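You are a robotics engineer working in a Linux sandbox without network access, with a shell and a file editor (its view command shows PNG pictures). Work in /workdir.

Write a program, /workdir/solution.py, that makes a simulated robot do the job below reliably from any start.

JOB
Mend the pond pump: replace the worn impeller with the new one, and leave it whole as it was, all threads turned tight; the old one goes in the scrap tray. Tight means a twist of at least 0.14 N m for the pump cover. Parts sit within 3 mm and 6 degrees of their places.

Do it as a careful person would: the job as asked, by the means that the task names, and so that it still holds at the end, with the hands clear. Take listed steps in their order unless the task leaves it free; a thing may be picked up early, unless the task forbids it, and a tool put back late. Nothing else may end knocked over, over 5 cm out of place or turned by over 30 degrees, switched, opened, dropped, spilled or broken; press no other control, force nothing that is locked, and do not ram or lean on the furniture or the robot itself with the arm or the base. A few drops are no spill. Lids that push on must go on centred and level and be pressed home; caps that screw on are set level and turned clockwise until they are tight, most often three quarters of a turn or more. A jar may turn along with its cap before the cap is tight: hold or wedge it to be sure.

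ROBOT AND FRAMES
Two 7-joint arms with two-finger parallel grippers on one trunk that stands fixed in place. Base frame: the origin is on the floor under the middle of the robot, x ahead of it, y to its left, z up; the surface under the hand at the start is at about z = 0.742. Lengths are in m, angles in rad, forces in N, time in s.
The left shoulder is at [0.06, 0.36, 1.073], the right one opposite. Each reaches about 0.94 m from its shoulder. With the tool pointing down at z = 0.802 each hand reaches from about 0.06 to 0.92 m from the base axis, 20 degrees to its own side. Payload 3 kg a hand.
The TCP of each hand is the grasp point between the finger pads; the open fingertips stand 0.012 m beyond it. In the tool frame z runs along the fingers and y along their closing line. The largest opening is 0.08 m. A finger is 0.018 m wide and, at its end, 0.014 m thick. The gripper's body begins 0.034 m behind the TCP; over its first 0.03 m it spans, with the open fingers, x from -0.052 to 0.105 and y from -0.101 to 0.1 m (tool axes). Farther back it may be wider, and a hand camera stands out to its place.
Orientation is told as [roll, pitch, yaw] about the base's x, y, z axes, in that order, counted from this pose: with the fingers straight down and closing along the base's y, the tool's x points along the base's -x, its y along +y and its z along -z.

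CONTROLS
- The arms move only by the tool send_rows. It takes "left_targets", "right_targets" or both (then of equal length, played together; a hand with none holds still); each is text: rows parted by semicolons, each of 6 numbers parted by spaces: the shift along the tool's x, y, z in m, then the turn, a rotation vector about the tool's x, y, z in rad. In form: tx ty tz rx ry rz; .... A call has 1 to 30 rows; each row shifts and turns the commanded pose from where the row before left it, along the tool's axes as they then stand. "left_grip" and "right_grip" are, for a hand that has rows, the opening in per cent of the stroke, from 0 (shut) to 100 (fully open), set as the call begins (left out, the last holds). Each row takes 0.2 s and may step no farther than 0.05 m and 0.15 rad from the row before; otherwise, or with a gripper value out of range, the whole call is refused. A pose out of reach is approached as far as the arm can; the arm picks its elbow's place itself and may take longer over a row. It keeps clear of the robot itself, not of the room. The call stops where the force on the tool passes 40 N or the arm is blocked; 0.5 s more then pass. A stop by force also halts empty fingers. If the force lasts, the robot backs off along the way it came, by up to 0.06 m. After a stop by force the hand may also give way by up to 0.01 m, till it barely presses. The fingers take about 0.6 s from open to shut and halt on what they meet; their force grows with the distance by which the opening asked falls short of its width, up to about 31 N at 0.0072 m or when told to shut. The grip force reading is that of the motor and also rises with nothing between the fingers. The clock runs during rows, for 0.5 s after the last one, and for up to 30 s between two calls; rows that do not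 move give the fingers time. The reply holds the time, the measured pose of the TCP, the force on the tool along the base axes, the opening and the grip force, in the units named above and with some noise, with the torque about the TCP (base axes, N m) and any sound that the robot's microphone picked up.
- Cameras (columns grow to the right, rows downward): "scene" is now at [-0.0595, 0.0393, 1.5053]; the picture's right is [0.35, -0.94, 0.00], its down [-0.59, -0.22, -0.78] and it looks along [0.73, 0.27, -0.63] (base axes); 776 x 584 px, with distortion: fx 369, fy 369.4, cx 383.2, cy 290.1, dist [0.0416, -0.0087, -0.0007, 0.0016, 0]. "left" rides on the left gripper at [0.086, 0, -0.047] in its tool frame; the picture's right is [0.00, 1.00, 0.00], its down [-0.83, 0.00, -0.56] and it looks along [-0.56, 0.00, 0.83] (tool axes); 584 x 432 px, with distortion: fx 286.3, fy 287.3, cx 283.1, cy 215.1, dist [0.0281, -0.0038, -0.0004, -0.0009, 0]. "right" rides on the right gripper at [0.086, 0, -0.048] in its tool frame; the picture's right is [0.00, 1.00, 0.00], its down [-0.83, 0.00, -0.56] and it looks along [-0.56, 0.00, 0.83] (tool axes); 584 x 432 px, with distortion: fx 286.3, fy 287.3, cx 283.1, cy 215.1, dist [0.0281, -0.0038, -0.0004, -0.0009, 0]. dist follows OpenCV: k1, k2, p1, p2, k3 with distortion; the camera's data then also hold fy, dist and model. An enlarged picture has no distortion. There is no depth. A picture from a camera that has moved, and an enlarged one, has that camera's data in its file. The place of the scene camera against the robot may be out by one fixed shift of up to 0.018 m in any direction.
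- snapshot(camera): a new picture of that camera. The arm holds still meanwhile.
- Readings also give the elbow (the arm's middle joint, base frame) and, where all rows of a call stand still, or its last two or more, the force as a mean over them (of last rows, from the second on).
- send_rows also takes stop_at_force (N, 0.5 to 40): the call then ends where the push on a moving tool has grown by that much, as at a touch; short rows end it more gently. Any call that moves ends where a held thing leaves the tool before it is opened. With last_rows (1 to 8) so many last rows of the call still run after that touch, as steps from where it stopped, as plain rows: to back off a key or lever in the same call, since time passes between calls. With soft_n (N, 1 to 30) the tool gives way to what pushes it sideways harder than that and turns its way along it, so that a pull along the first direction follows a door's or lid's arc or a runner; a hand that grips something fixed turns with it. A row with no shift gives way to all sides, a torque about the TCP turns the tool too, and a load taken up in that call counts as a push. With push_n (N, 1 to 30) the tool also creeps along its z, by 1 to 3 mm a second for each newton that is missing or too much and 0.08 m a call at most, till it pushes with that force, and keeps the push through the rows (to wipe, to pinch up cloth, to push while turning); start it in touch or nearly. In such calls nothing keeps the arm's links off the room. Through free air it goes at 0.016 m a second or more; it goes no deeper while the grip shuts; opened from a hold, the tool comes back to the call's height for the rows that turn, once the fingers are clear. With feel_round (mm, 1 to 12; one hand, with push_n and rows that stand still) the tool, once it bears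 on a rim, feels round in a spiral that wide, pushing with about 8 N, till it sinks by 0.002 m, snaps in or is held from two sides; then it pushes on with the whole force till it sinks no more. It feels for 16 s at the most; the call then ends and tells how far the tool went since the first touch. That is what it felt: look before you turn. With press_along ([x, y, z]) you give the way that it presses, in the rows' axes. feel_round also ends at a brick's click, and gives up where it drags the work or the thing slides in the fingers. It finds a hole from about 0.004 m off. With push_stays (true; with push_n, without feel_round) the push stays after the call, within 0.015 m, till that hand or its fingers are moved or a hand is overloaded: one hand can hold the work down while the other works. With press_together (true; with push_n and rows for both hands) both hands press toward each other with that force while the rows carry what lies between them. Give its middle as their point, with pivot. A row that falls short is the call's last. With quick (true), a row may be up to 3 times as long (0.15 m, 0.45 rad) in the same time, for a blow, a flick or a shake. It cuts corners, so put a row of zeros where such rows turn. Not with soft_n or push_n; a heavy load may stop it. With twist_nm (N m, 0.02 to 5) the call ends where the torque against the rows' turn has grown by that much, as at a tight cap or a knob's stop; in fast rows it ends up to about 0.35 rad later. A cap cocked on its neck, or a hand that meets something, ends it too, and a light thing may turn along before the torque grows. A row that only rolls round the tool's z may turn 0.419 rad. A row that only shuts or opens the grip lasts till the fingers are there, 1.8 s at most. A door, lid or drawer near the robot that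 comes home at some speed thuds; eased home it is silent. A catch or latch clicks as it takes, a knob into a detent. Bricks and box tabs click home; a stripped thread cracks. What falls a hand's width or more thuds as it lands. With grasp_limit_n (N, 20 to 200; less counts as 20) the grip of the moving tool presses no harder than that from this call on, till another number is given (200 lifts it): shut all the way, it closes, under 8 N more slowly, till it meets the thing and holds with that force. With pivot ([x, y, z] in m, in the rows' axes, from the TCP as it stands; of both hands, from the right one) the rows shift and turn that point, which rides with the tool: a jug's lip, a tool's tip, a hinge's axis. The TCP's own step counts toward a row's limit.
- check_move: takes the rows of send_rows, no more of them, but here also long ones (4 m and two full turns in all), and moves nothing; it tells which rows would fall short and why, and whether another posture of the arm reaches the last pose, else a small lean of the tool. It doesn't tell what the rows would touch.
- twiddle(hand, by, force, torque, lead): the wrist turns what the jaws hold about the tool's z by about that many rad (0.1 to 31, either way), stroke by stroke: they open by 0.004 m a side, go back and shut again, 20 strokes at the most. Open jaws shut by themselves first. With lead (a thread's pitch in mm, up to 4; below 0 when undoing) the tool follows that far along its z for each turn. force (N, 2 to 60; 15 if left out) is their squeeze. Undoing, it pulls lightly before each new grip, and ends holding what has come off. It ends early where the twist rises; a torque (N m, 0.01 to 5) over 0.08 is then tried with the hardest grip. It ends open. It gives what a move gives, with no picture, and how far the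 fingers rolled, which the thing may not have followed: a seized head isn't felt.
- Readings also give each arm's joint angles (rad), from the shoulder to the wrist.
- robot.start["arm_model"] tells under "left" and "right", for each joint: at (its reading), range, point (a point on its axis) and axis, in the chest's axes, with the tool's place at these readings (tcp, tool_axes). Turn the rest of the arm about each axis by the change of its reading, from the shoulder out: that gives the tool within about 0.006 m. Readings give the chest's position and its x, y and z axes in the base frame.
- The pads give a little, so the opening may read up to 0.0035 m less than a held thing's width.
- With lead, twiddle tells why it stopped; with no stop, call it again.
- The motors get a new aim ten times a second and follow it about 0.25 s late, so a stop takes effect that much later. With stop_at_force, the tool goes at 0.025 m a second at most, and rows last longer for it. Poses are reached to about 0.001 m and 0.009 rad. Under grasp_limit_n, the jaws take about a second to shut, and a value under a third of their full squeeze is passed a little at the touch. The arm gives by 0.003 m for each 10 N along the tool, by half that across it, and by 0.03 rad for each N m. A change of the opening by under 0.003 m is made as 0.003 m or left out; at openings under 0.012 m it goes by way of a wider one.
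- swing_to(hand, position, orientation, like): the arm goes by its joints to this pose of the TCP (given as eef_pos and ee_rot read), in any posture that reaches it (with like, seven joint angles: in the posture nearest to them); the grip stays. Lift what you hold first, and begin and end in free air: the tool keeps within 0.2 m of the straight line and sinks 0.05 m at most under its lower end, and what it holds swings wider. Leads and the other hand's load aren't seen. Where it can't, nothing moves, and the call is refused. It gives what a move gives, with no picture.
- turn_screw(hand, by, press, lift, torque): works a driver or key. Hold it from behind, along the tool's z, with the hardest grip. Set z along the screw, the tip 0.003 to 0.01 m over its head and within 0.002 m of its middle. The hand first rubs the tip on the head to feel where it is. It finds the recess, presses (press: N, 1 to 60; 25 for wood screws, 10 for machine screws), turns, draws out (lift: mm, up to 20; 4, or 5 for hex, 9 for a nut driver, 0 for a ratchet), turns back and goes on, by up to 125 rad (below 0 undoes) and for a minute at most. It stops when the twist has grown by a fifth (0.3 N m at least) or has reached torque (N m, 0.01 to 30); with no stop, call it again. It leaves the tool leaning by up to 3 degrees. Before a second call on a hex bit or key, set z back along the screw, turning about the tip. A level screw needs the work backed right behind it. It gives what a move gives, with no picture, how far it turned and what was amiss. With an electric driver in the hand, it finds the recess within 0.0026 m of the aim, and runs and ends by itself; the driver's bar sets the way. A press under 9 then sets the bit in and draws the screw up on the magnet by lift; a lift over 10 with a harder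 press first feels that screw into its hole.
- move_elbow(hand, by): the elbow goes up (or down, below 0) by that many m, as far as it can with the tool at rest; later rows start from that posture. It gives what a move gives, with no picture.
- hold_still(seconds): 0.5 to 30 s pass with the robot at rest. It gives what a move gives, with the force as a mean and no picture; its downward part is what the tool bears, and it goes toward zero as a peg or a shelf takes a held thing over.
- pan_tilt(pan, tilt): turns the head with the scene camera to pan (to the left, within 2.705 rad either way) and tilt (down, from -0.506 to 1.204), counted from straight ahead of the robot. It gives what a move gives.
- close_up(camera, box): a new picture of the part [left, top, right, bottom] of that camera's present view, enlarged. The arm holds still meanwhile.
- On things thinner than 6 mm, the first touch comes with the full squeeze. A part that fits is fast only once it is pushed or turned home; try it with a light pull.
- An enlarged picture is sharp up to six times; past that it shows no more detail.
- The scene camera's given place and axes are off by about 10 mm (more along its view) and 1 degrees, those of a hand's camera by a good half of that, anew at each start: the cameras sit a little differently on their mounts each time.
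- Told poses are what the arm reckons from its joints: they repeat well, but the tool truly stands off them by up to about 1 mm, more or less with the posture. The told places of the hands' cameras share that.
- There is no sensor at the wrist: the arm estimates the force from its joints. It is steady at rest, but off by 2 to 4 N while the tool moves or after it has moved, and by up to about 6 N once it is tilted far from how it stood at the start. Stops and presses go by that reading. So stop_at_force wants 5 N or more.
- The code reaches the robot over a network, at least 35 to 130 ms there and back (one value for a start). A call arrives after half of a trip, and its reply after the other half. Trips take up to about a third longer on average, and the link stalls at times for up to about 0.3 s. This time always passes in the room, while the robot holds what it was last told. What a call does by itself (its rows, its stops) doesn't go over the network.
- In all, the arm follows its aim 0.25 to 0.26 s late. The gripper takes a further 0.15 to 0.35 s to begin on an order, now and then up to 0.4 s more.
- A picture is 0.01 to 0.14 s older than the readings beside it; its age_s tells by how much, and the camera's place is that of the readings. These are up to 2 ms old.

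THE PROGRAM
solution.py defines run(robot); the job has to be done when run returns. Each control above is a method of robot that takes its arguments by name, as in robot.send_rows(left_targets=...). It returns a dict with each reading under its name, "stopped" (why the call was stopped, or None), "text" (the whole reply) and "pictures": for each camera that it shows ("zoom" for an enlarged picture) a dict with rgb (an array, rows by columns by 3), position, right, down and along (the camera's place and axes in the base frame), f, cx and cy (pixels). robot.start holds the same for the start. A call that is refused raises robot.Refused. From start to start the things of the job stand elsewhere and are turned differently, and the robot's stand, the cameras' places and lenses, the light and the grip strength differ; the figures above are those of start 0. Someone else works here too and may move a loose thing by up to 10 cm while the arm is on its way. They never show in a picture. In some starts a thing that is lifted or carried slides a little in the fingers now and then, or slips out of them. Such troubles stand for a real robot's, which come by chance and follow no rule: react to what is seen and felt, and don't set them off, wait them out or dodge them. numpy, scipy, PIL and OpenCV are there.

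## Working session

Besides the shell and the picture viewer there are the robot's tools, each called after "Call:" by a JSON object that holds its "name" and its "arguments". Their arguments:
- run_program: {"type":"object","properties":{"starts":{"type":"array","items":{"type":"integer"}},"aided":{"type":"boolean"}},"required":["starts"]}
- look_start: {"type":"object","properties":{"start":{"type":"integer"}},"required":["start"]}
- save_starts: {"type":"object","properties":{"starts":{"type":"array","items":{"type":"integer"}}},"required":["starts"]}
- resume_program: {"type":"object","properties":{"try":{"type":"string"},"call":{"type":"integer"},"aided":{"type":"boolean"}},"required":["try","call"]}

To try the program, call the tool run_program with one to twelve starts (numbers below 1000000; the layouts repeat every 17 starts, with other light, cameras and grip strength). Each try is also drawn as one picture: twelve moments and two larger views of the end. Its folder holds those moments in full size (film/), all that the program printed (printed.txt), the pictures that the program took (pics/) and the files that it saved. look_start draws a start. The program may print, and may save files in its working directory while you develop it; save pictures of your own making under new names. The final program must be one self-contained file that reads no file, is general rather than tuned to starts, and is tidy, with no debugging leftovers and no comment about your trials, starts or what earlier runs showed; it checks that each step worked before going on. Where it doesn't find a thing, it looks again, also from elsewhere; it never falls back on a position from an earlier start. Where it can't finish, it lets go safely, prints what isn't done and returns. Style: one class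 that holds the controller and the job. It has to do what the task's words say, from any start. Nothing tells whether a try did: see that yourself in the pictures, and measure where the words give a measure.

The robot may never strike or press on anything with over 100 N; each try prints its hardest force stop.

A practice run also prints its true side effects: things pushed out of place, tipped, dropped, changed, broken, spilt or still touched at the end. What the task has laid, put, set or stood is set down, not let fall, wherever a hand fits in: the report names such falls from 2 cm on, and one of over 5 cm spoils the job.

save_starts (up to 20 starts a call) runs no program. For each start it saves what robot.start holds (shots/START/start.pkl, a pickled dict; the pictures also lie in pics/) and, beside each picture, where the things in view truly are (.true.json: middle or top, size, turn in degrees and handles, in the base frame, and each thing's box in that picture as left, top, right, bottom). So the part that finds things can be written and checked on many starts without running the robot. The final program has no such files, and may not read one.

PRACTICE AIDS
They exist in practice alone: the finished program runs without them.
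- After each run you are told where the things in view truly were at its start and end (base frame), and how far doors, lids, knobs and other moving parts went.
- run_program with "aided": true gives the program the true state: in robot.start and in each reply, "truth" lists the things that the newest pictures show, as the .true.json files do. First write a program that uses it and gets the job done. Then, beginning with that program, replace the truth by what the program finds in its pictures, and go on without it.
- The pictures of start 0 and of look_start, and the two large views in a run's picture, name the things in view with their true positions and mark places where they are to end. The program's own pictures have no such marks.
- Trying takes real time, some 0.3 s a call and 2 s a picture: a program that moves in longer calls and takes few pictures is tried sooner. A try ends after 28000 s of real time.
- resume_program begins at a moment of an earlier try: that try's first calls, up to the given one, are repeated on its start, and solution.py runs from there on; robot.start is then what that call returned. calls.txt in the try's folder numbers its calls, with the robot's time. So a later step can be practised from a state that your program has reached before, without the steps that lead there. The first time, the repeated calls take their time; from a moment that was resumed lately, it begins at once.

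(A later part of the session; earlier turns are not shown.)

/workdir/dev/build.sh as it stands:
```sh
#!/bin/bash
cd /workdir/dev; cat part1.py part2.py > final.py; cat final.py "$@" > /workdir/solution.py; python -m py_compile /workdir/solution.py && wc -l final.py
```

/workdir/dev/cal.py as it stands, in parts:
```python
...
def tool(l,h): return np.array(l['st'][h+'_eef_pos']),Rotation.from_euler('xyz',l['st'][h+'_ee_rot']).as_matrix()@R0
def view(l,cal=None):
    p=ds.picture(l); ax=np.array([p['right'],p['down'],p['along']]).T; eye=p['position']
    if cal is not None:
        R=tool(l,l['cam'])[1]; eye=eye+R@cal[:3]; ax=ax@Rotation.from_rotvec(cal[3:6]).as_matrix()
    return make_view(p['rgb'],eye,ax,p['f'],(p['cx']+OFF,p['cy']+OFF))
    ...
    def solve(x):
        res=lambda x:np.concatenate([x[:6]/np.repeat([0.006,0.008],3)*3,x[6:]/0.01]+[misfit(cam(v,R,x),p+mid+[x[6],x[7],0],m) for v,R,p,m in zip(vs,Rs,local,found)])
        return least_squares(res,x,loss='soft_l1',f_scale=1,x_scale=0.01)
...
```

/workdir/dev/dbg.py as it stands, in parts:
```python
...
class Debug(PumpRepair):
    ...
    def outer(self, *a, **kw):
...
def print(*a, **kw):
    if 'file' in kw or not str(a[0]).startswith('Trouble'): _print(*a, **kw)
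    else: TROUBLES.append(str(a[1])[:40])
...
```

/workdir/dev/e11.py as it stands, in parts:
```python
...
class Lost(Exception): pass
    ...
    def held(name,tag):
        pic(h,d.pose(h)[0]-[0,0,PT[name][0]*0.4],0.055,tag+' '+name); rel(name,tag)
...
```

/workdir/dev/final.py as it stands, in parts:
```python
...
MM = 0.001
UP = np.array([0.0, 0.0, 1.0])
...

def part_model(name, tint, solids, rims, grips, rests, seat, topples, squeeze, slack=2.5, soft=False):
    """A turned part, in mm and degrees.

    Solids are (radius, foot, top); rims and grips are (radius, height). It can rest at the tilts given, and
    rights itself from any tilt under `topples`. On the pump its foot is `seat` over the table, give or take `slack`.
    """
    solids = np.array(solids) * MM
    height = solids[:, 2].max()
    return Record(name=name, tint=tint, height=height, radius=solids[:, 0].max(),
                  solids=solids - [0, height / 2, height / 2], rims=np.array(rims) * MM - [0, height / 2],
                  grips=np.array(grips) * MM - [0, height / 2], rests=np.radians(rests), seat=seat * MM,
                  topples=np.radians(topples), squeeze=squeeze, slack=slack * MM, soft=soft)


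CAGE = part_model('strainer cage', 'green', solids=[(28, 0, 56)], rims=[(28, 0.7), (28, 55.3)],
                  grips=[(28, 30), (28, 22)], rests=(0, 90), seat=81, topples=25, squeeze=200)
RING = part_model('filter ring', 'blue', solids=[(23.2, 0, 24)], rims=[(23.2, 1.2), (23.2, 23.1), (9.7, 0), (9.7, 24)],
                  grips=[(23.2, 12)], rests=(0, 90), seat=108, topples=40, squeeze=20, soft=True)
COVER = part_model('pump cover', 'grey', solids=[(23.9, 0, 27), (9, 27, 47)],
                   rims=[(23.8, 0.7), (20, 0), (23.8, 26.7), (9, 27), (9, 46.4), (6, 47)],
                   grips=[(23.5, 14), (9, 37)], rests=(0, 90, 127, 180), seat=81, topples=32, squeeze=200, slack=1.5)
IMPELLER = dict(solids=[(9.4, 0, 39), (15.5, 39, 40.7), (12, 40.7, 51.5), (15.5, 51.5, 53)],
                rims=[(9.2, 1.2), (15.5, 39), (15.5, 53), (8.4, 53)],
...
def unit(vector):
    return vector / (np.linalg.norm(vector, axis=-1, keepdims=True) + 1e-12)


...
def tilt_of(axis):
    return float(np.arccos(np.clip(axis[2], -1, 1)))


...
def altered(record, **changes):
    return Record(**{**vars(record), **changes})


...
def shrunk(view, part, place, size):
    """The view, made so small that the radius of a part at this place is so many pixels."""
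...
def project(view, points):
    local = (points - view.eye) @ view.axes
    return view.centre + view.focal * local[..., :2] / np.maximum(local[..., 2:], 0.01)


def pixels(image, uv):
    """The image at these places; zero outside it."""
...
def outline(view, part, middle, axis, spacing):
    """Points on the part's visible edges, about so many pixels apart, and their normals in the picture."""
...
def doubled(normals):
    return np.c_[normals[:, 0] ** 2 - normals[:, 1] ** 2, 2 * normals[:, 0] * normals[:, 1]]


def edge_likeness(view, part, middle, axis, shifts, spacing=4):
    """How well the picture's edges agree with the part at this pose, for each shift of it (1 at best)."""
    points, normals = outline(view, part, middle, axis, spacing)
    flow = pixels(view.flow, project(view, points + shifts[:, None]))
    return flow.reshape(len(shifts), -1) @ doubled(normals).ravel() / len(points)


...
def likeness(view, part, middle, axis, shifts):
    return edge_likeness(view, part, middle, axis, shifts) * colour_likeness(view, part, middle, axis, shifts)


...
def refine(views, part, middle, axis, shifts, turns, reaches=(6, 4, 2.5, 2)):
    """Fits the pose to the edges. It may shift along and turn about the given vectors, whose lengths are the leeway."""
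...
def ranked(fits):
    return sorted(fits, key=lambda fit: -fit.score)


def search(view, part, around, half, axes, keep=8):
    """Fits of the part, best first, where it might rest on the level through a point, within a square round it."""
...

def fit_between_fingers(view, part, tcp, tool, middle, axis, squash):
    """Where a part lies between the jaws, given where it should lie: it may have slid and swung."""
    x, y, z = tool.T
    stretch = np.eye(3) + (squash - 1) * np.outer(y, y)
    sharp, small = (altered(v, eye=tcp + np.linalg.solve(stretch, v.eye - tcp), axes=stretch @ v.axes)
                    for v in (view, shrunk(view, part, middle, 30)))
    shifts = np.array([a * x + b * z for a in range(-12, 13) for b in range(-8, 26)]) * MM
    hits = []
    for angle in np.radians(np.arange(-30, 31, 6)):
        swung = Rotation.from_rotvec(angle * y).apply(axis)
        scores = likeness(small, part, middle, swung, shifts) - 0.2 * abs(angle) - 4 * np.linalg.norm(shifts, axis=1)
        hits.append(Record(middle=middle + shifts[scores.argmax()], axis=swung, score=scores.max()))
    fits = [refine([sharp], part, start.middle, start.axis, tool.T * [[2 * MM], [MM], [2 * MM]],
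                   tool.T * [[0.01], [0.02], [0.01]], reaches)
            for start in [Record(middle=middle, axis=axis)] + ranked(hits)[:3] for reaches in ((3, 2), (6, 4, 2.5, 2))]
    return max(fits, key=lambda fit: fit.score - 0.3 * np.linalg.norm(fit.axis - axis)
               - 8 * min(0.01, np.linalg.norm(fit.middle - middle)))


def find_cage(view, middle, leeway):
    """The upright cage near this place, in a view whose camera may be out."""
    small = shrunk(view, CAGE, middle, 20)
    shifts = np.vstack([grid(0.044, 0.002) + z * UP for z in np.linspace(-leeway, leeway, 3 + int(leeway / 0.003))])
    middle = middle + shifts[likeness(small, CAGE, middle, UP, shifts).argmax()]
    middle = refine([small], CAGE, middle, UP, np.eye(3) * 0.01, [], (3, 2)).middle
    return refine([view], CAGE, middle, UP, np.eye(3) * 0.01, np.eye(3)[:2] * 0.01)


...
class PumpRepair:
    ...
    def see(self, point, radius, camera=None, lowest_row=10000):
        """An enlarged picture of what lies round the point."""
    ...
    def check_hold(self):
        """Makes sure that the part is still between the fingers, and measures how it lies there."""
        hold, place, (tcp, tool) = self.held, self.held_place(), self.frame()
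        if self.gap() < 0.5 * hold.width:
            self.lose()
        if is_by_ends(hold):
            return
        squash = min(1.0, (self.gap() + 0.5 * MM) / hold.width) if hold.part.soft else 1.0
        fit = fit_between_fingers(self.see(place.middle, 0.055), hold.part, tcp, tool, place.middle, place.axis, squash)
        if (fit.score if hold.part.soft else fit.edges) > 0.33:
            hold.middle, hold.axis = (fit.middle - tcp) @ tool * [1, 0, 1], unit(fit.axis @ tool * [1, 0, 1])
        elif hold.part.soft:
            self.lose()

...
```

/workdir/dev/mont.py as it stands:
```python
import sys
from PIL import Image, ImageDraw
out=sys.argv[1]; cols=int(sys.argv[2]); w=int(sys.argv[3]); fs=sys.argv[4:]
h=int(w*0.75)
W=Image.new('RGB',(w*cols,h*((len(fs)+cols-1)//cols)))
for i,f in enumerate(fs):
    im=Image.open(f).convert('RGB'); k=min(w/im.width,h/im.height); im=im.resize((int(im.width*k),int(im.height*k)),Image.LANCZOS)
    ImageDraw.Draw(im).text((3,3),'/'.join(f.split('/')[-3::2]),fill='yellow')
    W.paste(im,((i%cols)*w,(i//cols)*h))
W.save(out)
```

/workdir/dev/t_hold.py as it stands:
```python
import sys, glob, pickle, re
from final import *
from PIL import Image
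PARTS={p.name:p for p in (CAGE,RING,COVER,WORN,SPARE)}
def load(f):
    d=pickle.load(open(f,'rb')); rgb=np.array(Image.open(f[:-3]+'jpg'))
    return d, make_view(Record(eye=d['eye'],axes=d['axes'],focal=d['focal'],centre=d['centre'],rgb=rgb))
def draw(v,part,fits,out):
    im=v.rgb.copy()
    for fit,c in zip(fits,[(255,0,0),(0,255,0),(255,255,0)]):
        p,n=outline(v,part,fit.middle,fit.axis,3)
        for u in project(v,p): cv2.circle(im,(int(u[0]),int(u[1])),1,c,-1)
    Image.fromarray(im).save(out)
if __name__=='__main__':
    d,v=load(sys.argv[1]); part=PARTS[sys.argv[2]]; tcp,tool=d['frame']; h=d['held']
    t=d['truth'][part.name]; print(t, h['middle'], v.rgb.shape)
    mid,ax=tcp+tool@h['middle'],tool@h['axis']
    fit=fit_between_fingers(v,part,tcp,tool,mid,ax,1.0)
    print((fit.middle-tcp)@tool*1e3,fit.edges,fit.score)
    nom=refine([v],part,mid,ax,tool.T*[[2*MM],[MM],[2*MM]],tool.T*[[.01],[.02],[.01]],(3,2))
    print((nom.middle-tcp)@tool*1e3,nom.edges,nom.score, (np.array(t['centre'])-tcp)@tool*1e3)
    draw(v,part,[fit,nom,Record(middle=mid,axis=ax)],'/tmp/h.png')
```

```bash
cd /workdir/dev; grep -h "calibrate\|mount score" ../runs/023_start28/dbg.txt ../runs/023_start19/dbg.txt | sed 's/  */ /g'; cat > t_hold2.py <<'EOF'
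from t_hold import *
outs=[]
for run,n,name in [('023_start28',18,'strainer cage'),('023_start28',63,'filter ring'),('023_start28',88,'strainer cage'),('023_start19',18,'strainer cage'),('021_start0',55,'strainer cage'),('023_start28',28,'pump cover')]:
    d,v=load('../runs/%s/v%03d.pkl'%(run,n)); part=PARTS[name]; tcp,tool=d['frame']; h=d['held']; t=d['truth'][name]
    mid,ax=tcp+tool@h['middle'],tool@h['axis']
    sq=min(1,(d['gap']+.0005)/h['width']) if part.soft else 1
    fit=fit_between_fingers(v,part,tcp,tool,mid,ax,sq)
    print(run,n,(fit.middle-tcp)@tool*1e3,fit.edges,(np.array(t['centre'])-tcp)@tool*1e3,h['middle']*1e3)
    o='/tmp/h_%s_%d.png'%(run[-2:],n); draw(v,part,[fit,Record(middle=mid,axis=ax)],o); outs.append(o)
import os; os.system('python mont.py /tmp/m1.png 3 520 '+' '.join(outs))
EOF
python t_hold2.py
```

```text
 mount score 0.88 scatter 0.47
 < calibrate right [ 0.6196 -0.0013 0.8515] [ 0.0029 0.0052 0.0021 -0.0085 -0.0042 -0.0061]
 mount score 0.89 scatter 0.52
 < calibrate left [0.6212 0.0006 0.8515] [-0.0031 -0.0058 0.0117 0.0036 -0.0132 -0.0009]
 mount score 0.86 scatter 0.44
 < calibrate left [ 0.6698 -0.0492 0.8507] [-0.0018 0.0028 -0.0044 0.0052 -0.012 -0.0012]
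 mount score 0.81 scatter 0.63
 < calibrate right [ 0.6698 -0.0501 0.8507] [ 0.0032 -0. 0.0067 -0.0065 -0.0195 -0.0028]
023_start28 18 [-3.50120471 -0.25085285 20.45966972] 0.41035187388788036 [ 0.84996706 -0.48048052  7.50710959] [0. 0. 7.]
023_start28 63 [-8.09571194 -0.3694859  12.06315664] 0.5452155109350904 [ 0.41119319 -0.10199874  3.89878397] [0. 0. 5.]
023_start28 88 [-2.61936602 -0.24567826 21.94728351] 0.38977454802011346 [ 1.39848251 -0.30699622  6.4       ] [ 5.02984354e-03 -1.00450513e-03  6.99999342e+00]
023_start19 18 [-2.35097702 -0.10520289  9.05558358] 0.44604849799678986 [0.0991998  0.42539593 6.29834881] [0. 0. 7.]
021_start0 55 [-4.62247195 -0.24015785 11.2192426 ] 0.455794399194736 [-0.6 -0.7  7.2] [-5.95443543e-03 -4.78647659e-03  6.99998541e+00]
023_start28 28 [-5.22157686  0.67232956 -3.26847026] 0.3335169790577943 [-2.27183521 -0.16811195 -4.48224309] [-3.28525086 -0.         -4.49556048]
```

View /tmp/m1.png

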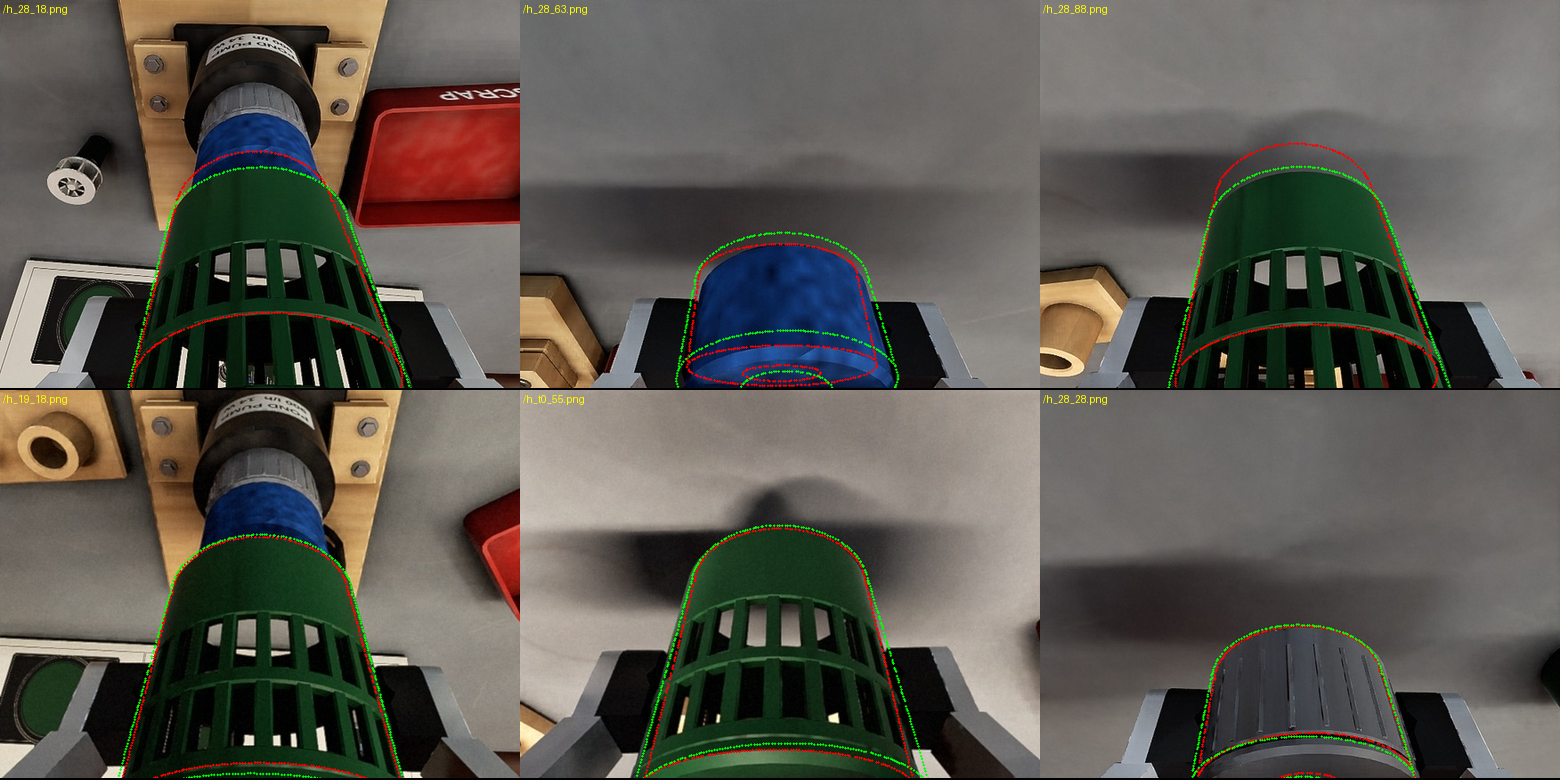

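```bash
cd /workdir/dev; cat > holdset.py <<'EOF'
import glob,re,pickle,numpy as np
def cases():
    out=[]
    for f in sorted(glob.glob('/workdir/runs/0[2-9]*_*/dbg.txt')):
        L=open(f).read().split('\n'); name=None; first=None
        for i,l in enumerate(L):
            m=re.search(r'> pick #\d+ t\d+ (\w+ \w+)',l)
            if m: name=m[1]; first=None
            if '< check_hold' in l and 'TRUE' in l and re.match(r' *v\d+',L[i-1]):
                p=f[:-7]+L[i-1].split()[0]+'.pkl'; d=pickle.load(open(p,'rb'))
                tcp,tool=d['frame']; t=d['truth'][name]
                if first is None: first=(d['held']['middle'].copy(),d['held']['axis'].copy())
                out.append(dict(p=p,name=name,true=(np.array(t['centre'])-tcp)@tool,tilt=t['tilt'],first=first,etilt=np.degrees(np.arccos((tool@first[1])[2]))))
    return out
if __name__=='__main__':
    C=cases(); print(len(C))
    for c in C:
        e=(c['true']-c['first'][0])*1e3; dt=min(abs(c['tilt']-c['etilt']),abs(180-c['tilt']-c['etilt']))
        if np.linalg.norm(e[[0,2]])>2.5 or dt>3.5: print(c['p'][14:],c['name'],e.round(1),'tilt',c['tilt'],round(c['etilt']))
EOF
python holdset.py
```

```text
437
021_start0/v023.pkl filter ring [-0.  -0.6 16.7] tilt 1 0
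021_start0/v024.pkl filter ring [ 0.7 -0.6 17.1] tilt 1 1
021_start6/v026.pkl pump cover [ 0.2  0.3 10.3] tilt 1 0
021_start6/v027.pkl pump cover [ 0.1  0.3 10.3] tilt 1 0
021_start6/v028.pkl pump cover [ 0.2  0.4 10.2] tilt 1 0
021_start6/v029.pkl pump cover [ 0.2  0.4 10.2] tilt 1 0
021_start6/v030.pkl pump cover [ 0.1  0.7 10.5] tilt 1 0
021_start6/v031.pkl pump cover [ 0.1  0.7 10.6] tilt 1 0
021_start6/v032.pkl pump cover [-0.6  0.  10. ] tilt 1 0
021_start6/v033.pkl pump cover [-0.6  0.  10. ] tilt 1 0
021_start6/v034.pkl pump cover [-0.6  0.1  9.9] tilt 0 0
021_start6/v035.pkl pump cover [-0.6  0.1  9.9] tilt 0 0
021_start6/v036.pkl pump cover [-0.6  0.1  9.9] tilt 0 0
021_start6/v037.pkl pump cover [-0.6  0.1  9.9] tilt 0 0
021_start6/v038.pkl pump cover [-0.6  0.1  9.9] tilt 0 0
021_start6/v039.pkl pump cover [-0.6  0.  10.8] tilt 1 0
021_start6/v040.pkl pump cover [-0.5  0.  10.7] tilt 0 0
021_start6/v041.pkl pump cover [-0.5  0.  10.7] tilt 0 0
021_start6/v042.pkl pump cover [-0.5  0.  10.7] tilt 0 0
021_start6/v043.pkl pump cover [-0.5 -0.  10.7] tilt 1 0
022_start6/v031.pkl worn impeller [-1.  -0.4 12.8] tilt 0 0
022_start6/v032.pkl worn impeller [-1.2 -0.3 11.9] tilt 1 1
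023_start19/v075.pkl strainer cage [ 0.6 -0.  24.3] tilt 0 2
023_start19/v076.pkl strainer cage [ 0.6  0.4 28.6] tilt 0 2
023_start28/v068.pkl filter ring [ 0.6  0.9 -2.2] tilt 43 19
023_start28/v083.pkl filter ring [2.6 0.  0.5] tilt 0 0
```

```bash
cd /workdir/dev; cat > t_hoop.py <<'EOF'
from t_hold import *
from holdset import cases
C=[c for c in cases() if c['name']=='strainer cage' and c['tilt']<2]
prof=[]
zs=np.arange(0,57,0.5)
for c in C[::2]:
    d,v=load(c['p']); tcp,tool=d['frame']
    mid=tcp+tool@(c['true']*[1,0,1]); ax=tool@c['first'][1]
    f=refine([v],CAGE,mid,ax,tool.T*0.1*MM,[],(3,2)); mid=f.middle
    row=[]
    for z in zs:
        P=altered(CAGE,rims=np.array([[.028,z*MM-.028]]),solids=CAGE.solids)
        t=np.linspace(-.7,.7,60); side=unit(np.cross(np.cross(ax,v.eye-mid),ax)); o=np.cross(ax,side)
        pts=mid+(z*MM-.028)*ax+.028*(np.outer(np.cos(t),side)+np.outer(np.sin(t),o))
        uv=project(v,pts); al=unit(np.gradient(uv,axis=0)); n=al[:,::-1]*[1,-1]
        ins=(uv[:,1]<v.rgb.shape[0]-1)
        row.append((pixels(v.flow,uv)*doubled(n)).sum(1)[ins].mean() if ins.sum()>20 else np.nan)
    prof.append(row)
p=np.nanmean(prof,0); print(' '.join('%.1f:%.2f'%(z,x) for z,x in zip(zs,p) if x>0.08))
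EOF
python t_hoop.py 2>&1 | tail -3; nproc
```

```text
0.0:0.65 0.5:0.76 1.0:0.77 1.5:0.65 2.0:0.46 2.5:0.26 3.0:0.15 3.5:0.09 24.5:0.45 25.0:0.44 25.5:0.47 26.0:0.52 26.5:0.23 27.0:0.10 27.5:0.12 37.5:0.21 38.0:0.33 38.5:0.13 39.0:0.09 39.5:0.22 40.0:0.55 40.5:0.45 41.0:0.41 41.5:0.09 50.5:0.14 51.0:0.31 52.5:0.09 53.0:0.55 53.5:0.52 54.0:0.10 55.0:0.32 55.5:0.54
2
```

```bash
cd /workdir/dev; cat > t_hoop.py <<'EOF'
from t_hold import *
from holdset import cases
import sys
for part,R,H in ((COVER,.0238,30),(RING,.0232,27)):
  C=[c for c in cases() if c['name']==part.name and (c['tilt']<2 or c['tilt']>178) and '021_start6' not in c['p']]
  for R in (R,R-.003):
    prof=[]; zs=np.arange(-3,H,0.5)
    for c in C[::3 if part is COVER else 1]:
        d,v=load(c['p']); tcp,tool=d['frame']
        mid=tcp+tool@(c['true']*[1,0,1]); ax=tool@c['first'][1]
        row=[]
        for z in zs:
            t=np.linspace(-.7,.7,60); side=unit(np.cross(np.cross(ax,v.eye-mid),ax)); o=np.cross(ax,side)
            pts=mid+(z*MM-part.height/2)*ax+R*(np.outer(np.cos(t),side)+np.outer(np.sin(t),o))
            uv=project(v,pts); al=unit(np.gradient(uv,axis=0)); n=al[:,::-1]*[1,-1]
            ins=(uv[:,1]<v.rgb.shape[0]-1)
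            row.append((pixels(v.flow,uv)*doubled(n)).sum(1)[ins].mean() if ins.sum()>20 else np.nan)
        prof.append(row)
    p=np.nanmean(prof,0); print(part.name,R,len(prof),' '.join('%.1f:%.2f'%(z,x) for z,x in zip(zs,p) if x>0.1))
    break
EOF
python t_hoop.py 2>&1 | tail -4
```

```text
pump cover 0.0238 58 -1.0:0.11 -0.5:0.19 0.0:0.33 0.5:0.52 1.0:0.59 1.5:0.54 2.0:0.35 2.5:0.19 24.0:0.25 24.5:0.55 25.0:0.68 25.5:0.75 26.0:0.68 26.5:0.61 27.0:0.46 27.5:0.31 28.0:0.32 28.5:0.35 29.0:0.29 29.5:0.19
filter ring 0.0232 71 0.5:0.17 1.0:0.29 1.5:0.38 2.0:0.45 2.5:0.48 3.0:0.50 3.5:0.46 4.0:0.36 4.5:0.23 5.0:0.13 22.5:0.13 23.0:0.21 23.5:0.28 24.0:0.34 24.5:0.25 25.0:0.12 25.5:0.14 26.0:0.21 26.5:0.30
```

```bash
cd /workdir/dev; cat > t_hold3.py <<'EOF'
from t_hold import *
from holdset import cases
import sys, time
from multiprocessing import Pool
def with_rims(part, rims): return altered(part, rims=np.array(rims)*MM-[0,part.height/2])
HM={'strainer cage':with_rims(CAGE,[(28,.7),(28,25.3),(28,40.2),(28,55.3)]),
    'pump cover':with_rims(COVER,[(23.8,.9),(20,0),(23.8,25.4),(9,27),(9,46.4),(6,47)]),
    'filter ring':with_rims(RING,[(23.2,2.4),(23.2,23.6),(9.7,0),(9.7,24)])}
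def fit2(view, part, tcp, tool, middle, axis, squash, side, pen):
    x, y, z = tool.T
    down = unit(-UP + UP @ y * y); level = np.cross(y, down)
    stretch = np.eye(3) + (squash - 1) * np.outer(y, y)
    sharp, small = (altered(v, eye=tcp + np.linalg.solve(stretch, v.eye - tcp), axes=stretch @ v.axes)
                    for v in (view, shrunk(view, part, middle, 30)))
    def doubt(shift, swung):
        return pen * np.abs(shift @ level) + 2 * np.abs(shift @ down) + 0.3 * np.linalg.norm(swung - axis)
    shifts = np.array([a * level + b * down for a in range(-10, 11) for b in range(-6, 33)]) * MM
    hits = []
    for angle in np.radians(np.arange(-30, 31, 6)):
        swung = Rotation.from_rotvec(angle * y).apply(axis)
        scores = likeness(small, part, middle, swung, shifts) - doubt(shifts, swung)
        hits.append(Record(middle=middle + shifts[scores.argmax()], axis=swung, score=scores.max()))
    fits = [refine([sharp], part, start.middle, start.axis, [side * MM * level, MM * y, 2 * MM * down],
                   tool.T * [[0.01], [0.01], [0.01]], reaches)
            for start in [Record(middle=middle, axis=axis)] + ranked(hits)[:3] for reaches in ((3, 2), (8, 5, 3, 2))]
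    return max(fits, key=lambda fit: fit.score - doubt(fit.middle - middle, fit.axis))
V={'old':None,'rims':0,'s2p15':(2,15),'s.3p15':(.3,15),'s.15p25':(.15,25)}
def one(c):
    d,v=load(c['p']); part=PARTS[c['name']]; tcp,tool=d['frame']; h=d['held']
    mid,ax=tcp+tool@c['first'][0],tool@c['first'][1]
    sq=min(1,(d['gap']+.0005)/h['width']) if part.soft else 1
    out=[]
    for k,a in V.items():
        P=part if a is None else HM.get(part.name,part)
        f=fit2(v,P,tcp,tool,mid,ax,sq,*a) if a else fit_between_fingers(v,P,tcp,tool,mid,ax,sq)
        e=((f.middle-tcp)@tool-c['true'])*1e3; t=np.degrees(tilt_of(f.axis))
        out.append((e[0],e[2],min(abs(t-c['tilt']),abs(180-t-c['tilt'])),f.edges))
    return out
if __name__=='__main__':
    C=[c for c in cases() if '021' not in c['p'] or int(c['p'][-7:-4])<30 or 'start0' in c['p']]
    C=[c for c in C if 'start28/v068' not in c['p']]
    R=np.array(Pool(2).map(one,C)); pickle.dump((C,R),open('/tmp/hold.pkl','wb'))
    for n in PARTS:
        m=np.array([c['name']==n for c in C]); print(n,m.sum())
        for i,k in enumerate(V):
            r=R[m,i]; P=lambda x:np.percentile(np.abs(x),[50,90,100]).round(1)
            print('   %-8s'%k,'x %.1f'%r[:,0].mean(),P(r[:,0]),'z %.1f'%r[:,1].mean(),P(r[:,1]),'tilt',P(r[:,2]),'sc',np.percentile(r[:,3],[0,10,50]).round(2))
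EOF
export OMP_NUM_THREADS=1 OPENBLAS_NUM_THREADS=1; time python t_hold3.py
```

```text
strainer cage 78
   old      x -0.5 [0.7 2.2 5.7] z 0.8 [ 0.7  2.9 15.5] tilt [0.4 1.  5.8] sc [0.38 0.45 0.6 ]
   rims     x -0.6 [1.  2.1 5.1] z 0.7 [ 0.8  2.3 14.2] tilt [0.5 2.2 3.9] sc [0.38 0.43 0.57]
   s2p15    x -0.3 [0.8 1.4 3. ] z 0.9 [ 0.6  2.2 15.7] tilt [0.4 1.4 3. ] sc [0.4  0.45 0.57]
   s.3p15   x -0.3 [0.8 1.4 3. ] z 0.8 [ 0.5  1.9 14.8] tilt [0.5 1.2 3. ] sc [0.4  0.45 0.56]
   s.15p25  x -0.2 [0.8 1.4 2.5] z 0.7 [ 0.6  1.5 14.8] tilt [0.4 1.  3.3] sc [0.4  0.44 0.56]
filter ring 80
   old      x -0.7 [0.8 1.6 8.5] z -0.3 [0.6 1.3 8.2] tilt [ 1.2  1.6 11.4] sc [0.48 0.53 0.66]
   rims     x 0.1 [0.7 1.6 7.1] z -0.2 [0.6 1.1 8.1] tilt [ 0.8  1.3 11.5] sc [0.49 0.54 0.65]
   s2p15    x 0.2 [0.7 1.6 2.8] z -0.3 [0.6 1.  1.6] tilt [0.8 1.2 1.5] sc [0.49 0.55 0.65]
   s.3p15   x 0.2 [0.7 1.6 2.8] z -0.3 [0.5 1.1 1.7] tilt [0.8 1.3 1.8] sc [0.49 0.55 0.65]
   s.15p25  x 0.2 [0.7 1.5 2.8] z -0.3 [0.5 1.  1.6] tilt [0.8 1.3 1.8] sc [0.49 0.55 0.65]
pump cover 94
   old      x -0.0 [0.5 1.5 3.5] z -0.4 [0.5 1.3 1.5] tilt [0.5 2.2 3. ] sc [0.33 0.39 0.51]
   rims     x -0.2 [ 0.6  1.6 11.7] z -0.1 [ 0.5  1.5 12. ] tilt [ 0.5  2.  17.6] sc [0.37 0.43 0.49]
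   s2p15    x -0.0 [0.6 1.3 2.4] z -0.3 [0.5 1.3 2.4] tilt [0.5 1.3 3.9] sc [0.41 0.42 0.5 ]
   s.3p15   x -0.0 [0.6 1.3 2.1] z -0.3 [0.5 1.4 2.5] tilt [0.5 1.4 4. ] sc [0.41 0.42 0.5 ]
   s.15p25  x 0.0 [0.5 1.2 2.3] z -0.4 [0.5 1.3 2.5] tilt [0.5 1.5 3.5] sc [0.4  0.43 0.49]
worn impeller 49
   old      x -0.5 [0.7 1.2 2.1] z -0.6 [0.6 1.3 1.7] tilt [0.3 0.8 1.8] sc [0.48 0.52 0.62]
   rims     x -0.5 [0.7 1.2 2.1] z -0.6 [0.6 1.3 1.7] tilt [0.3 0.8 1.8] sc [0.48 0.52 0.62]
   s2p15    x -0.5 [0.7 1.2 2.1] z -0.6 [0.6 1.3 1.7] tilt [0.3 0.8 1.5] sc [0.48 0.53 0.62]
   s.3p15   x -0.5 [0.7 1.2 2.1] z -0.6 [0.6 1.4 1.8] tilt [0.4 0.8 1.5] sc [0.48 0.53 0.62]
   s.15p25  x -0.5 [0.7 1.2 2. ] z -0.6 [0.6 1.3 1.7] tilt [0.4 0.7 1.8] sc [0.47 0.52 0.62]
new impeller 34
   old      x -0.5 [0.5 1.4 2.2] z -0.5 [0.6 1.2 4. ] tilt [0.4 0.7 9.4] sc [0.59 0.61 0.7 ]
   rims     x -0.5 [0.5 1.4 2.2] z -0.5 [0.6 1.2 4. ] tilt [0.4 0.7 9.4] sc [0.59 0.61 0.7 ]
   s2p15    x -0.5 [0.5 1.4 2.2] z -0.5 [0.6 1.2 4. ] tilt [0.4 0.7 9.4] sc [0.59 0.61 0.7 ]
   s.3p15   x -0.5 [0.4 1.4 2.2] z -0.5 [0.6 1.2 4.1] tilt [0.4 0.7 9.5] sc [0.59 0.6  0.7 ]
   s.15p25  x -0.5 [0.4 1.4 2.2] z -0.5 [0.7 1.2 4.3] tilt [ 0.4  0.8 10.2] sc [0.57 0.61 0.7 ]
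real	3m0.379s
user	5m51.201s
sys	0m1.947s
```

```bash
cd /workdir/dev; cat > t_hold4.py <<'EOF'
import t_hold3 as T, final
from t_hold3 import *
old_el=final.edge_likeness
def el(view, part, middle, axis, shifts, spacing=4):
    points, normals = outline(view, part, middle, axis, spacing)
    uv = project(view, points + shifts[:, None])
    seen = np.maximum((pixels(view.light, uv) > 0).sum(axis=1), FL[0] * len(points))
    return pixels(view.flow, uv).reshape(len(shifts), -1) @ doubled(normals).ravel() / seen
FL=[1.0]
final.edge_likeness=el
def one(c):
    d,v=load(c['p']); part=PARTS[c['name']]; tcp,tool=d['frame']; h=d['held']
    mid,ax=tcp+tool@c['first'][0],tool@c['first'][1]
    sq=min(1,(d['gap']+.0005)/h['width']) if part.soft else 1
    out=[]
    for k,(fl,hm) in V.items():
        FL[0]=fl
        P=HM.get(part.name,part) if hm else part
        f=fit2(v,P,tcp,tool,mid,ax,sq,.2,22)
        e=((f.middle-tcp)@tool-c['true'])*1e3; t=np.degrees(tilt_of(f.axis))
        out.append((e[0],e[2],min(abs(t-c['tilt']),abs(180-t-c['tilt'])),f.edges))
    return out
V={'1,plain':(1,0),'.6,plain':(.6,0),'.6,hm':(.6,1)}
if __name__=='__main__':
    C=pickle.load(open('/tmp/hold.pkl','rb'))[0]; C=[c for c in C if 'imp' not in c['name']]
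    R=np.array(Pool(2).map(one,C))
    for n in list(PARTS)[:3]:
        m=np.array([c['name']==n for c in C]); print(n,m.sum())
        for i,k in enumerate(V):
            r=R[m,i]; P=lambda x:np.percentile(np.abs(x),[50,90,100]).round(1)
            print('   %-8s'%k,'x %.1f'%r[:,0].mean(),P(r[:,0]),'z %.1f'%r[:,1].mean(),P(r[:,1]),'tilt',P(r[:,2]),'sc',np.percentile(r[:,3],[0,10,50]).round(2), [c['p'][14:-4] for c,x in zip(C,R[:,i]) if c['name']==n and abs(x[1])>3])
EOF
export OMP_NUM_THREADS=1 OPENBLAS_NUM_THREADS=1; time python t_hold4.py
```

```text
strainer cage 78
   1,plain  x -0.1 [0.7 1.3 2.1] z 0.8 [ 0.5  1.3 29.8] tilt [0.4 0.7 1.8] sc [0.37 0.47 0.6 ] ['023_start28/v018', '023_start28/v019', '023_start28/v088', '023_start28/v089']
   .6,plain x -0.2 [0.7 1.3 3.5] z 0.3 [ 0.6  1.2 14.2] tilt [0.4 0.9 2.1] sc [0.57 0.69 0.81] ['023_start28/v019', '023_start28/v088', '023_start28/v089']
   .6,hm    x -0.2 [0.8 1.3 2.4] z -0.0 [0.5 1.  2.3] tilt [0.4 1.1 3. ] sc [0.54 0.57 0.7 ] []
filter ring 80
   1,plain  x -0.6 [0.7 1.6 2.9] z -0.5 [0.6 1.2 1.5] tilt [1.2 1.6 1.9] sc [0.48 0.54 0.66] []
   .6,plain x -0.6 [0.7 1.6 2.8] z -0.5 [0.6 1.2 1.5] tilt [1.2 1.6 1.9] sc [0.52 0.59 0.67] []
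   .6,hm    x 0.2 [0.7 1.6 2.8] z -0.3 [0.5 1.1 1.6] tilt [0.8 1.3 1.8] sc [0.52 0.6  0.68] []
pump cover 94
   1,plain  x 0.0 [0.5 1.1 2.4] z -0.4 [0.5 1.1 1.5] tilt [0.7 2.5 3.5] sc [0.32 0.4  0.51] []
   .6,plain x 0.0 [0.5 1.2 3.9] z -0.3 [0.5 1.2 2.2] tilt [0.7 2.5 6.4] sc [0.56 0.62 0.72] []
   .6,hm    x 0.1 [0.5 1.2 2.3] z -0.4 [0.5 1.5 2.4] tilt [0.5 1.5 3.7] sc [0.6  0.65 0.73] []
real	1m16.816s
user	2m28.922s
sys	0m1.188s
```

```bash
cd /workdir/dev; cp part1.py part1_v023.py; cp part2.py part2_v023.py; python - <<'EOF'
s=open('part1.py').read()
def rep(a,b):
    global s
    assert s.count(a)==1,(s.count(a),a); s=s.replace(a,b)
rep('''def part_model(name, tint, solids, rims, grips, rests, seat, topples, squeeze, slack=2.5, soft=False):
    """A turned part, in mm and degrees.

    Solids are (radius, foot, top); rims and grips are (radius, height). It can rest at the tilts given, and
    rights itself from any tilt under `topples`. On the pump its foot is `seat` over the table, give or take `slack`.
    """
    solids = np.array(solids) * MM
    height = solids[:, 2].max()
    return Record(name=name, tint=tint, height=height, radius=solids[:, 0].max(),
                  solids=solids - [0, height / 2, height / 2], rims=np.array(rims) * MM - [0, height / 2],
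                  grips=np.array(grips) * MM - [0, height / 2], rests=np.radians(rests), seat=seat * MM,
                  topples=np.radians(topples), squeeze=squeeze, slack=slack * MM, soft=soft)
''','''def part_model(name, tint, solids, rims, grips, rests, seat, topples, squeeze, close_rims=None, slack=2.5, soft=False):
    """A turned part, in mm and degrees.

    Solids are (radius, foot, top). Grips and rims are (radius, height); `close_rims` are those that show while it is
    held. It can rest at the tilts given, and rights itself from any tilt under `topples`. On the pump its foot is
    `seat` over the table, give or take `slack`.
    """
    solids = np.array(solids) * MM
    half = solids[:, 2].max() / 2
    rims, close_rims, grips = (np.array(circles) * MM - [0, half] for circles in (rims, close_rims or rims, grips))
    return Record(name=name, tint=tint, height=2 * half, radius=solids[:, 0].max(), solids=solids - [0, half, half],
                  rims=rims, close_rims=close_rims, grips=grips, rests=np.radians(rests), seat=seat * MM,
                  topples=np.radians(topples), squeeze=squeeze, slack=slack * MM, soft=soft)
''')
rep('''rims=[(28, 0.7), (28, 55.3)],
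''','''rims=[(28, 0.7), (28, 55.3)],
                  close_rims=[(28, 0.7), (28, 25.3), (28, 40.2), (28, 55.3)],
''')
rep('''(9.7, 0), (9.7, 24)],
''','''(9.7, 0), (9.7, 24)],
                  close_rims=[(23.2, 2.4), (23.2, 23.6), (9.7, 0), (9.7, 24)],
''')
rep('''(9, 46.4), (6, 47)],
''','''(9, 46.4), (6, 47)],
                   close_rims=[(23.8, 0.9), (20, 0), (23.8, 25.4), (9, 27), (9, 46.4), (6, 47)],
''')
rep('''    return flow.reshape(len(shifts), -1) @ doubled(normals).ravel() / len(points)
''','''    in_picture = np.maximum(np.count_nonzero(flow[..., 0], axis=1), 0.6 * len(points))
    return flow.reshape(len(shifts), -1) @ doubled(normals).ravel() / in_picture
''')
a=s.index('def fit_between_fingers'); b=s.index('def find_cage')
s=s[:a]+'''def fit_between_fingers(view, part, jaws, middle, axis, squash):
    """Where a part lies between jaws that close along this line, given where it should lie.

    It may well have slid down or swung, but hardly sideways.
    """
    part = altered(part, rims=part.close_rims)
    sideways = unit(np.cross(jaws, UP))
    down = np.cross(jaws, sideways)
    stretch = np.eye(3) + (squash - 1) * np.outer(jaws, jaws)
    sharp, small = (altered(v, eye=middle + np.linalg.solve(stretch, v.eye - middle), axes=stretch @ v.axes)
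                    for v in (view, shrunk(view, part, middle, 30)))

    def doubt(shift, swung):
        return 22 * np.abs(shift @ sideways) + 2 * np.abs(shift @ down) + 0.3 * np.linalg.norm(swung - axis)

    shifts = np.array([a * sideways + b * down for a in range(-10, 11) for b in range(-6, 33)]) * MM
    hits = []
    for angle in np.radians(np.arange(-30, 31, 6)):
        swung = Rotation.from_rotvec(angle * jaws).apply(axis)
        scores = likeness(small, part, middle, swung, shifts) - doubt(shifts, swung)
        hits.append(Record(middle=middle + shifts[scores.argmax()], axis=swung, score=scores.max()))
    leeway = np.array([0.2 * sideways, jaws, 2 * down]) * MM
    fits = [refine([sharp], part, start.middle, start.axis, leeway, np.eye(3) * 0.01, reaches)
            for start in [Record(middle=middle, axis=axis)] + ranked(hits)[:3] for reaches in ((3, 2), (8, 5, 3, 2))]
    return max(fits, key=lambda fit: fit.score - doubt(fit.middle - middle, fit.axis))


'''+s[b:]
open('part1.py','w').write(s)
s=open('part2.py').read()
rep('''        fit = fit_between_fingers(self.see(place.middle, 0.055), hold.part, tcp, tool, place.middle, place.axis, squash)
        if (fit.score if hold.part.soft else fit.edges) > 0.33:''','''        fit = fit_between_fingers(self.see(place.middle, 0.055), hold.part, tool[:, 1], place.middle, place.axis, squash)
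        if (fit.score if hold.part.soft else fit.edges) > 0.35:''')
open('part2.py','w').write(s)
EOF
cat part1.py part2.py > final.py; cat > t_hold5.py <<'EOF'
from t_hold import *
from multiprocessing import Pool
from holdset import cases
def one(c):
    d,v=load(c['p']); part=PARTS[c['name']]; tcp,tool=d['frame']; h=d['held']
    mid,ax=tcp+tool@c['first'][0],tool@c['first'][1]
    sq=min(1,(d['gap']+.0005)/h['width']) if part.soft else 1
    f=fit_between_fingers(v,part,tool[:,1],mid,ax,sq)
    e=((f.middle-tcp)@tool-c['true'])*1e3; t=np.degrees(tilt_of(f.axis))
    return (e[0],e[2],min(abs(t-c['tilt']),abs(180-t-c['tilt'])),f.edges,f.score)
if __name__=='__main__':
    C=pickle.load(open('/tmp/hold.pkl','rb'))[0]
    R=np.array(Pool(2).map(one,C))
    for n in PARTS:
        m=np.array([c['name']==n for c in C]); r=R[m]; P=lambda x:np.percentile(np.abs(x),[50,90,100]).round(1)
        print('%-14s'%n,'x %.1f'%r[:,0].mean(),P(r[:,0]),'z %.1f'%r[:,1].mean(),P(r[:,1]),'tilt',P(r[:,2]),'edges',np.percentile(r[:,3],[0,10,50]).round(2),'score',np.percentile(r[:,4],[0,10,50]).round(2), [c['p'][14:-4] for c,x in zip(C,R) if c['name']==n and abs(x[1])>3])
    # pictures in which the ring had gone
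    for f in sorted(glob.glob('/workdir/runs/02[0-3]_*/dbg.txt')):
        L=open(f).read().split('\n')
        for i,l in enumerate(L):
            if '!!' in l and 'ring slipped' in l and re.match(r' *v\d+',L[i-1]):
                d,v=load(f[:-7]+L[i-1].split()[0]+'.pkl'); tcp,tool=d['frame']; h=d['held']
                r=fit_between_fingers(v,RING,tool[:,1],tcp+tool@h['middle'],tool@h['axis'],.94); print(f[14:-8],L[i-1].split()[0],round(r.score,2),((r.middle-tcp)@tool*1e3).round(), ((np.array(d['truth']['filter ring']['centre'])-tcp)@tool*1e3).round())
EOF
export OMP_NUM_THREADS=1 OPENBLAS_NUM_THREADS=1; time python t_hold5.py; grep -h "ring slipped" ../runs/02[0-3]_*/dbg.txt | grep -v "gap 0.0[78]" | sed 's/  */ /g' | cut -c1-150
```

```text
strainer cage  x -0.2 [0.8 1.3 2.4] z 0.0 [0.5 1.  2.2] tilt [0.4 1.1 2.9] edges [0.54 0.57 0.69] score [0.47 0.55 0.69] []
filter ring    x 0.2 [0.7 1.6 2.8] z -0.3 [0.5 1.1 1.6] tilt [0.8 1.3 1.8] edges [0.51 0.6  0.68] score [0.51 0.6  0.68] []
pump cover     x 0.0 [0.5 1.2 1.9] z -0.4 [0.6 1.5 2.4] tilt [0.5 1.5 3.7] edges [0.6  0.65 0.74] score [0.45 0.6  0.73] []
worn impeller  x -0.5 [0.7 1.2 1.9] z -0.6 [0.6 1.4 1.7] tilt [0.4 0.8 1.5] edges [0.48 0.52 0.62] score [0.37 0.52 0.62] []
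new impeller   x -0.5 [0.4 1.4 2.2] z -0.6 [0.7 1.1 2.1] tilt [0.4 0.8 1.4] edges [0.59 0.61 0.7 ] score [0.59 0.61 0.7 ] []
 !! pick #313: RuntimeError('the filter ring slipped from the fingers') right [ 0.5254 -0.2053 0.8048 0. 0.005 ] gap 0.0435 q [0.363, 0.356, -0.037, 2
 !! insert #304: RuntimeError('the filter ring slipped from the fingers') left [ 0.6111 0.0005 0.8726 -0.0016 -0.202 ] gap 0.0436 q [0.588, 0.522, 0.0
 !! insert #267: RuntimeError('the filter ring slipped from the fingers') right [ 0.5705 -0.0992 0.8673 -0.002 0.003 ] gap 0.0432 q [0.557, 0.379, -0.
real	0m41.929s
user	1m20.923s
sys	0m1.544s
```

```bash
cd /workdir/dev; for r in 022_start1 022_start8 023_start19 023_start28; do tail -14 ../runs/$r/dbg.txt | grep -v "^ *> \(locate\|release\|reach_for\)" | sed 's/^ *//; s/  */ /g' | awk '/^v[0-9]+ /{printf "%s ",$1; next}{print}' | cut -c1-230; echo; done | head -48; grep -c "snap" ../runs/02[23]_*/dbg.txt | cut -d/ -f3- | tr '\n' ' '; grep -h "'torque': 0.3" ../runs/02[23]_*/dbg.txt | sed 's/.*fingers rolled/rolled/' | cut -c1-170 | head -5
```

```text
v056 < inspect strainer cage ([ 0.7697 -0.0998 0.8514] tilt 0.0 hd 0 sc 0.00) -> ([ 0.7697 -0.0994 0.8521] tilt 0.1 hd -106 sc 0.91) TRUE err [-0.3 0.6 0.1] tilt 0
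> fasten #270 t567 strainer cage ([ 0.7697 -0.0994 0.8521] tilt 0.1 hd -106 sc 0.91)
< choose_grasp right grasp([ 0.7697 -0.0998 0.8591 0. 0. ] w56 m[0. 0. 7.] a[ 0. 0. -1.])
< close_on 0.0561 39.8
#275 t577 send_rows {'push_n': 29} [ 0.7697 -0.1003 0.8582 0. -0.009 ] F [-19.3, -7.6, 31.3] gap 0.0561 heard: snap ['heard: snap']
> put_on #281 t586 strainer cage
v057 < inspect strainer cage ([ 0.7697 -0.0998 0.8514] tilt 0.0 hd 0 sc 0.00) -> ([ 0.7699 -0.0997 0.8509] tilt 0.1 hd -98 sc 0.91) TRUE err [-0.1 0.3 -0.1] tilt 0
> leave #284 t589 
> get_clear #284 t589 
END t601 calls 289 pics 58 cpu 22

v062 < inspect strainer cage ([ 0.7706 -0.05 0.8516] tilt 0.0 hd 0 sc 0.00) -> ([ 0.7707 -0.0497 0.8528] tilt 0.1 hd -66 sc 0.86) TRUE err [0.7 0.3 0.8] tilt 0
> fasten #299 t630 strainer cage ([ 0.7707 -0.0497 0.8528] tilt 0.1 hd -66 sc 0.86)
< choose_grasp right grasp([ 0.7706 -0.05 0.8598 0. 0. ] w56 m[0. 0. 7.] a[ 0. 0. -1.])
< close_on 0.0559 35.8
#305 t642 send_rows {'push_n': 29} [ 0.7703 -0.0499 0.8583 -0.002 -0.009 ] F [-15.1, -7.4, 28.5] gap 0.0559 heard: snap ['heard: snap']
> put_on #311 t650 strainer cage
v063 < inspect strainer cage ([ 0.7706 -0.05 0.8516] tilt 0.0 hd 0 sc 0.00) -> ([ 0.7706 -0.0501 0.8516] tilt 0.1 hd -43 sc 0.84) TRUE err [ 0.6 -0.1 0.6] tilt 0
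> leave #314 t653 
> get_clear #314 t653 
END t666 calls 319 pics 64 cpu 24

v077 < inspect strainer cage ([ 0.6698 -0.0501 0.8507] tilt 0.0 hd 0 sc 0.00) -> ([ 0.6701 -0.0495 0.8518] tilt 0.0 hd -107 sc 0.86) TRUE err [ 0.1 0.5 -0.2] tilt 0
> fasten #390 t778 strainer cage ([ 0.6701 -0.0495 0.8518] tilt 0.0 hd -107 sc 0.86)
< choose_grasp right grasp([ 0.6698 -0.0501 0.8588 0. 0. ] w56 m[0. 0. 7.] a[ 0. 0. -1.])
< close_on 0.0558 31.2
#396 t790 send_rows {'push_n': 29} [ 0.67 -0.0508 0.8577 0.002 -0.011 ] F [-15.2, -8.5, 30.2] gap 0.0558 heard: snap ['heard: snap']
> put_on #402 t798 strainer cage
v078 < inspect strainer cage ([ 0.6698 -0.0501 0.8507] tilt 0.0 hd 0 sc 0.00) -> ([ 0.6698 -0.0499 0.8507] tilt 0.1 hd -60 sc 0.85) TRUE err [-0.2 0.1 -0.3] tilt 0
> leave #405 t801 
> get_clear #405 t801 
END t813 calls 410 pics 79 cpu 37

v090 < inspect strainer cage ([0.6212 0.0006 0.8515] tilt 0.0 hd 0 sc 0.00) -> ([0.6212 0.0008 0.8526] tilt 0.1 hd -16 sc 0.92) TRUE err [1.2 0.8 0.6] tilt 0
> fasten #442 t843 strainer cage ([0.6212 0.0008 0.8526] tilt 0.1 hd -16 sc 0.92)
< choose_grasp left grasp([0.6212 0.0006 0.8596 0. 0. ] w56 m[0. 0. 7.] a[ 0. 0. -1.])
< close_on 0.056 35.0
#449 t856 send_rows {'push_n': 29} [ 0.6215 0.0002 0.8585 0.007 -0.003 ] F [-12.6, 7.6, 30.8] gap 0.056 heard: snap ['heard: snap']
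> put_on #455 t864 strainer cage
v091 < inspect strainer cage ([0.6212 0.0006 0.8515] tilt 0.0 hd 0 sc 0.00) -> ([0.6213 0.0008 0.8512] tilt 0.1 hd -62 sc 0.91) TRUE err [1.3 0.8 0.2] tilt 0
> leave #458 t866 
> get_clear #458 t866 
END t879 calls 463 pics 92 cpu 36

022_start1/dbg.txt:1 022_start12/dbg.txt:1 022_start15/dbg.txt:1 022_start5/dbg.txt:1 022_start6/dbg.txt:1 022_start8/dbg.txt:1 023_start19/dbg.txt:1 023_start21/dbg.txt:1 023_start24/dbg.txt:1 023_start26/dbg.txt:1 023_start27/dbg.txt:0 023_start28/dbg.txt:1 023_start31/dbg.txt:1 023_start33/dbg.txt:1 rolled: 9.268 | strokes: 6 | stopped: the twist at the wrist rose to the torque asked for 
rolled: 9.076 | strokes: 5 | stopped: the twist at the wrist rose to the torque asked for 
rolled: 9.442 | strokes: 6 | stopped: the twist at the wrist rose to the torque asked for 
rolled: 9.338 | strokes: 6 | stopped: the twist at the wrist rose to the torque asked for 
rolled: 9.285 | strokes: 5 | stopped: the twist at the wrist rose to the torque asked for 
```

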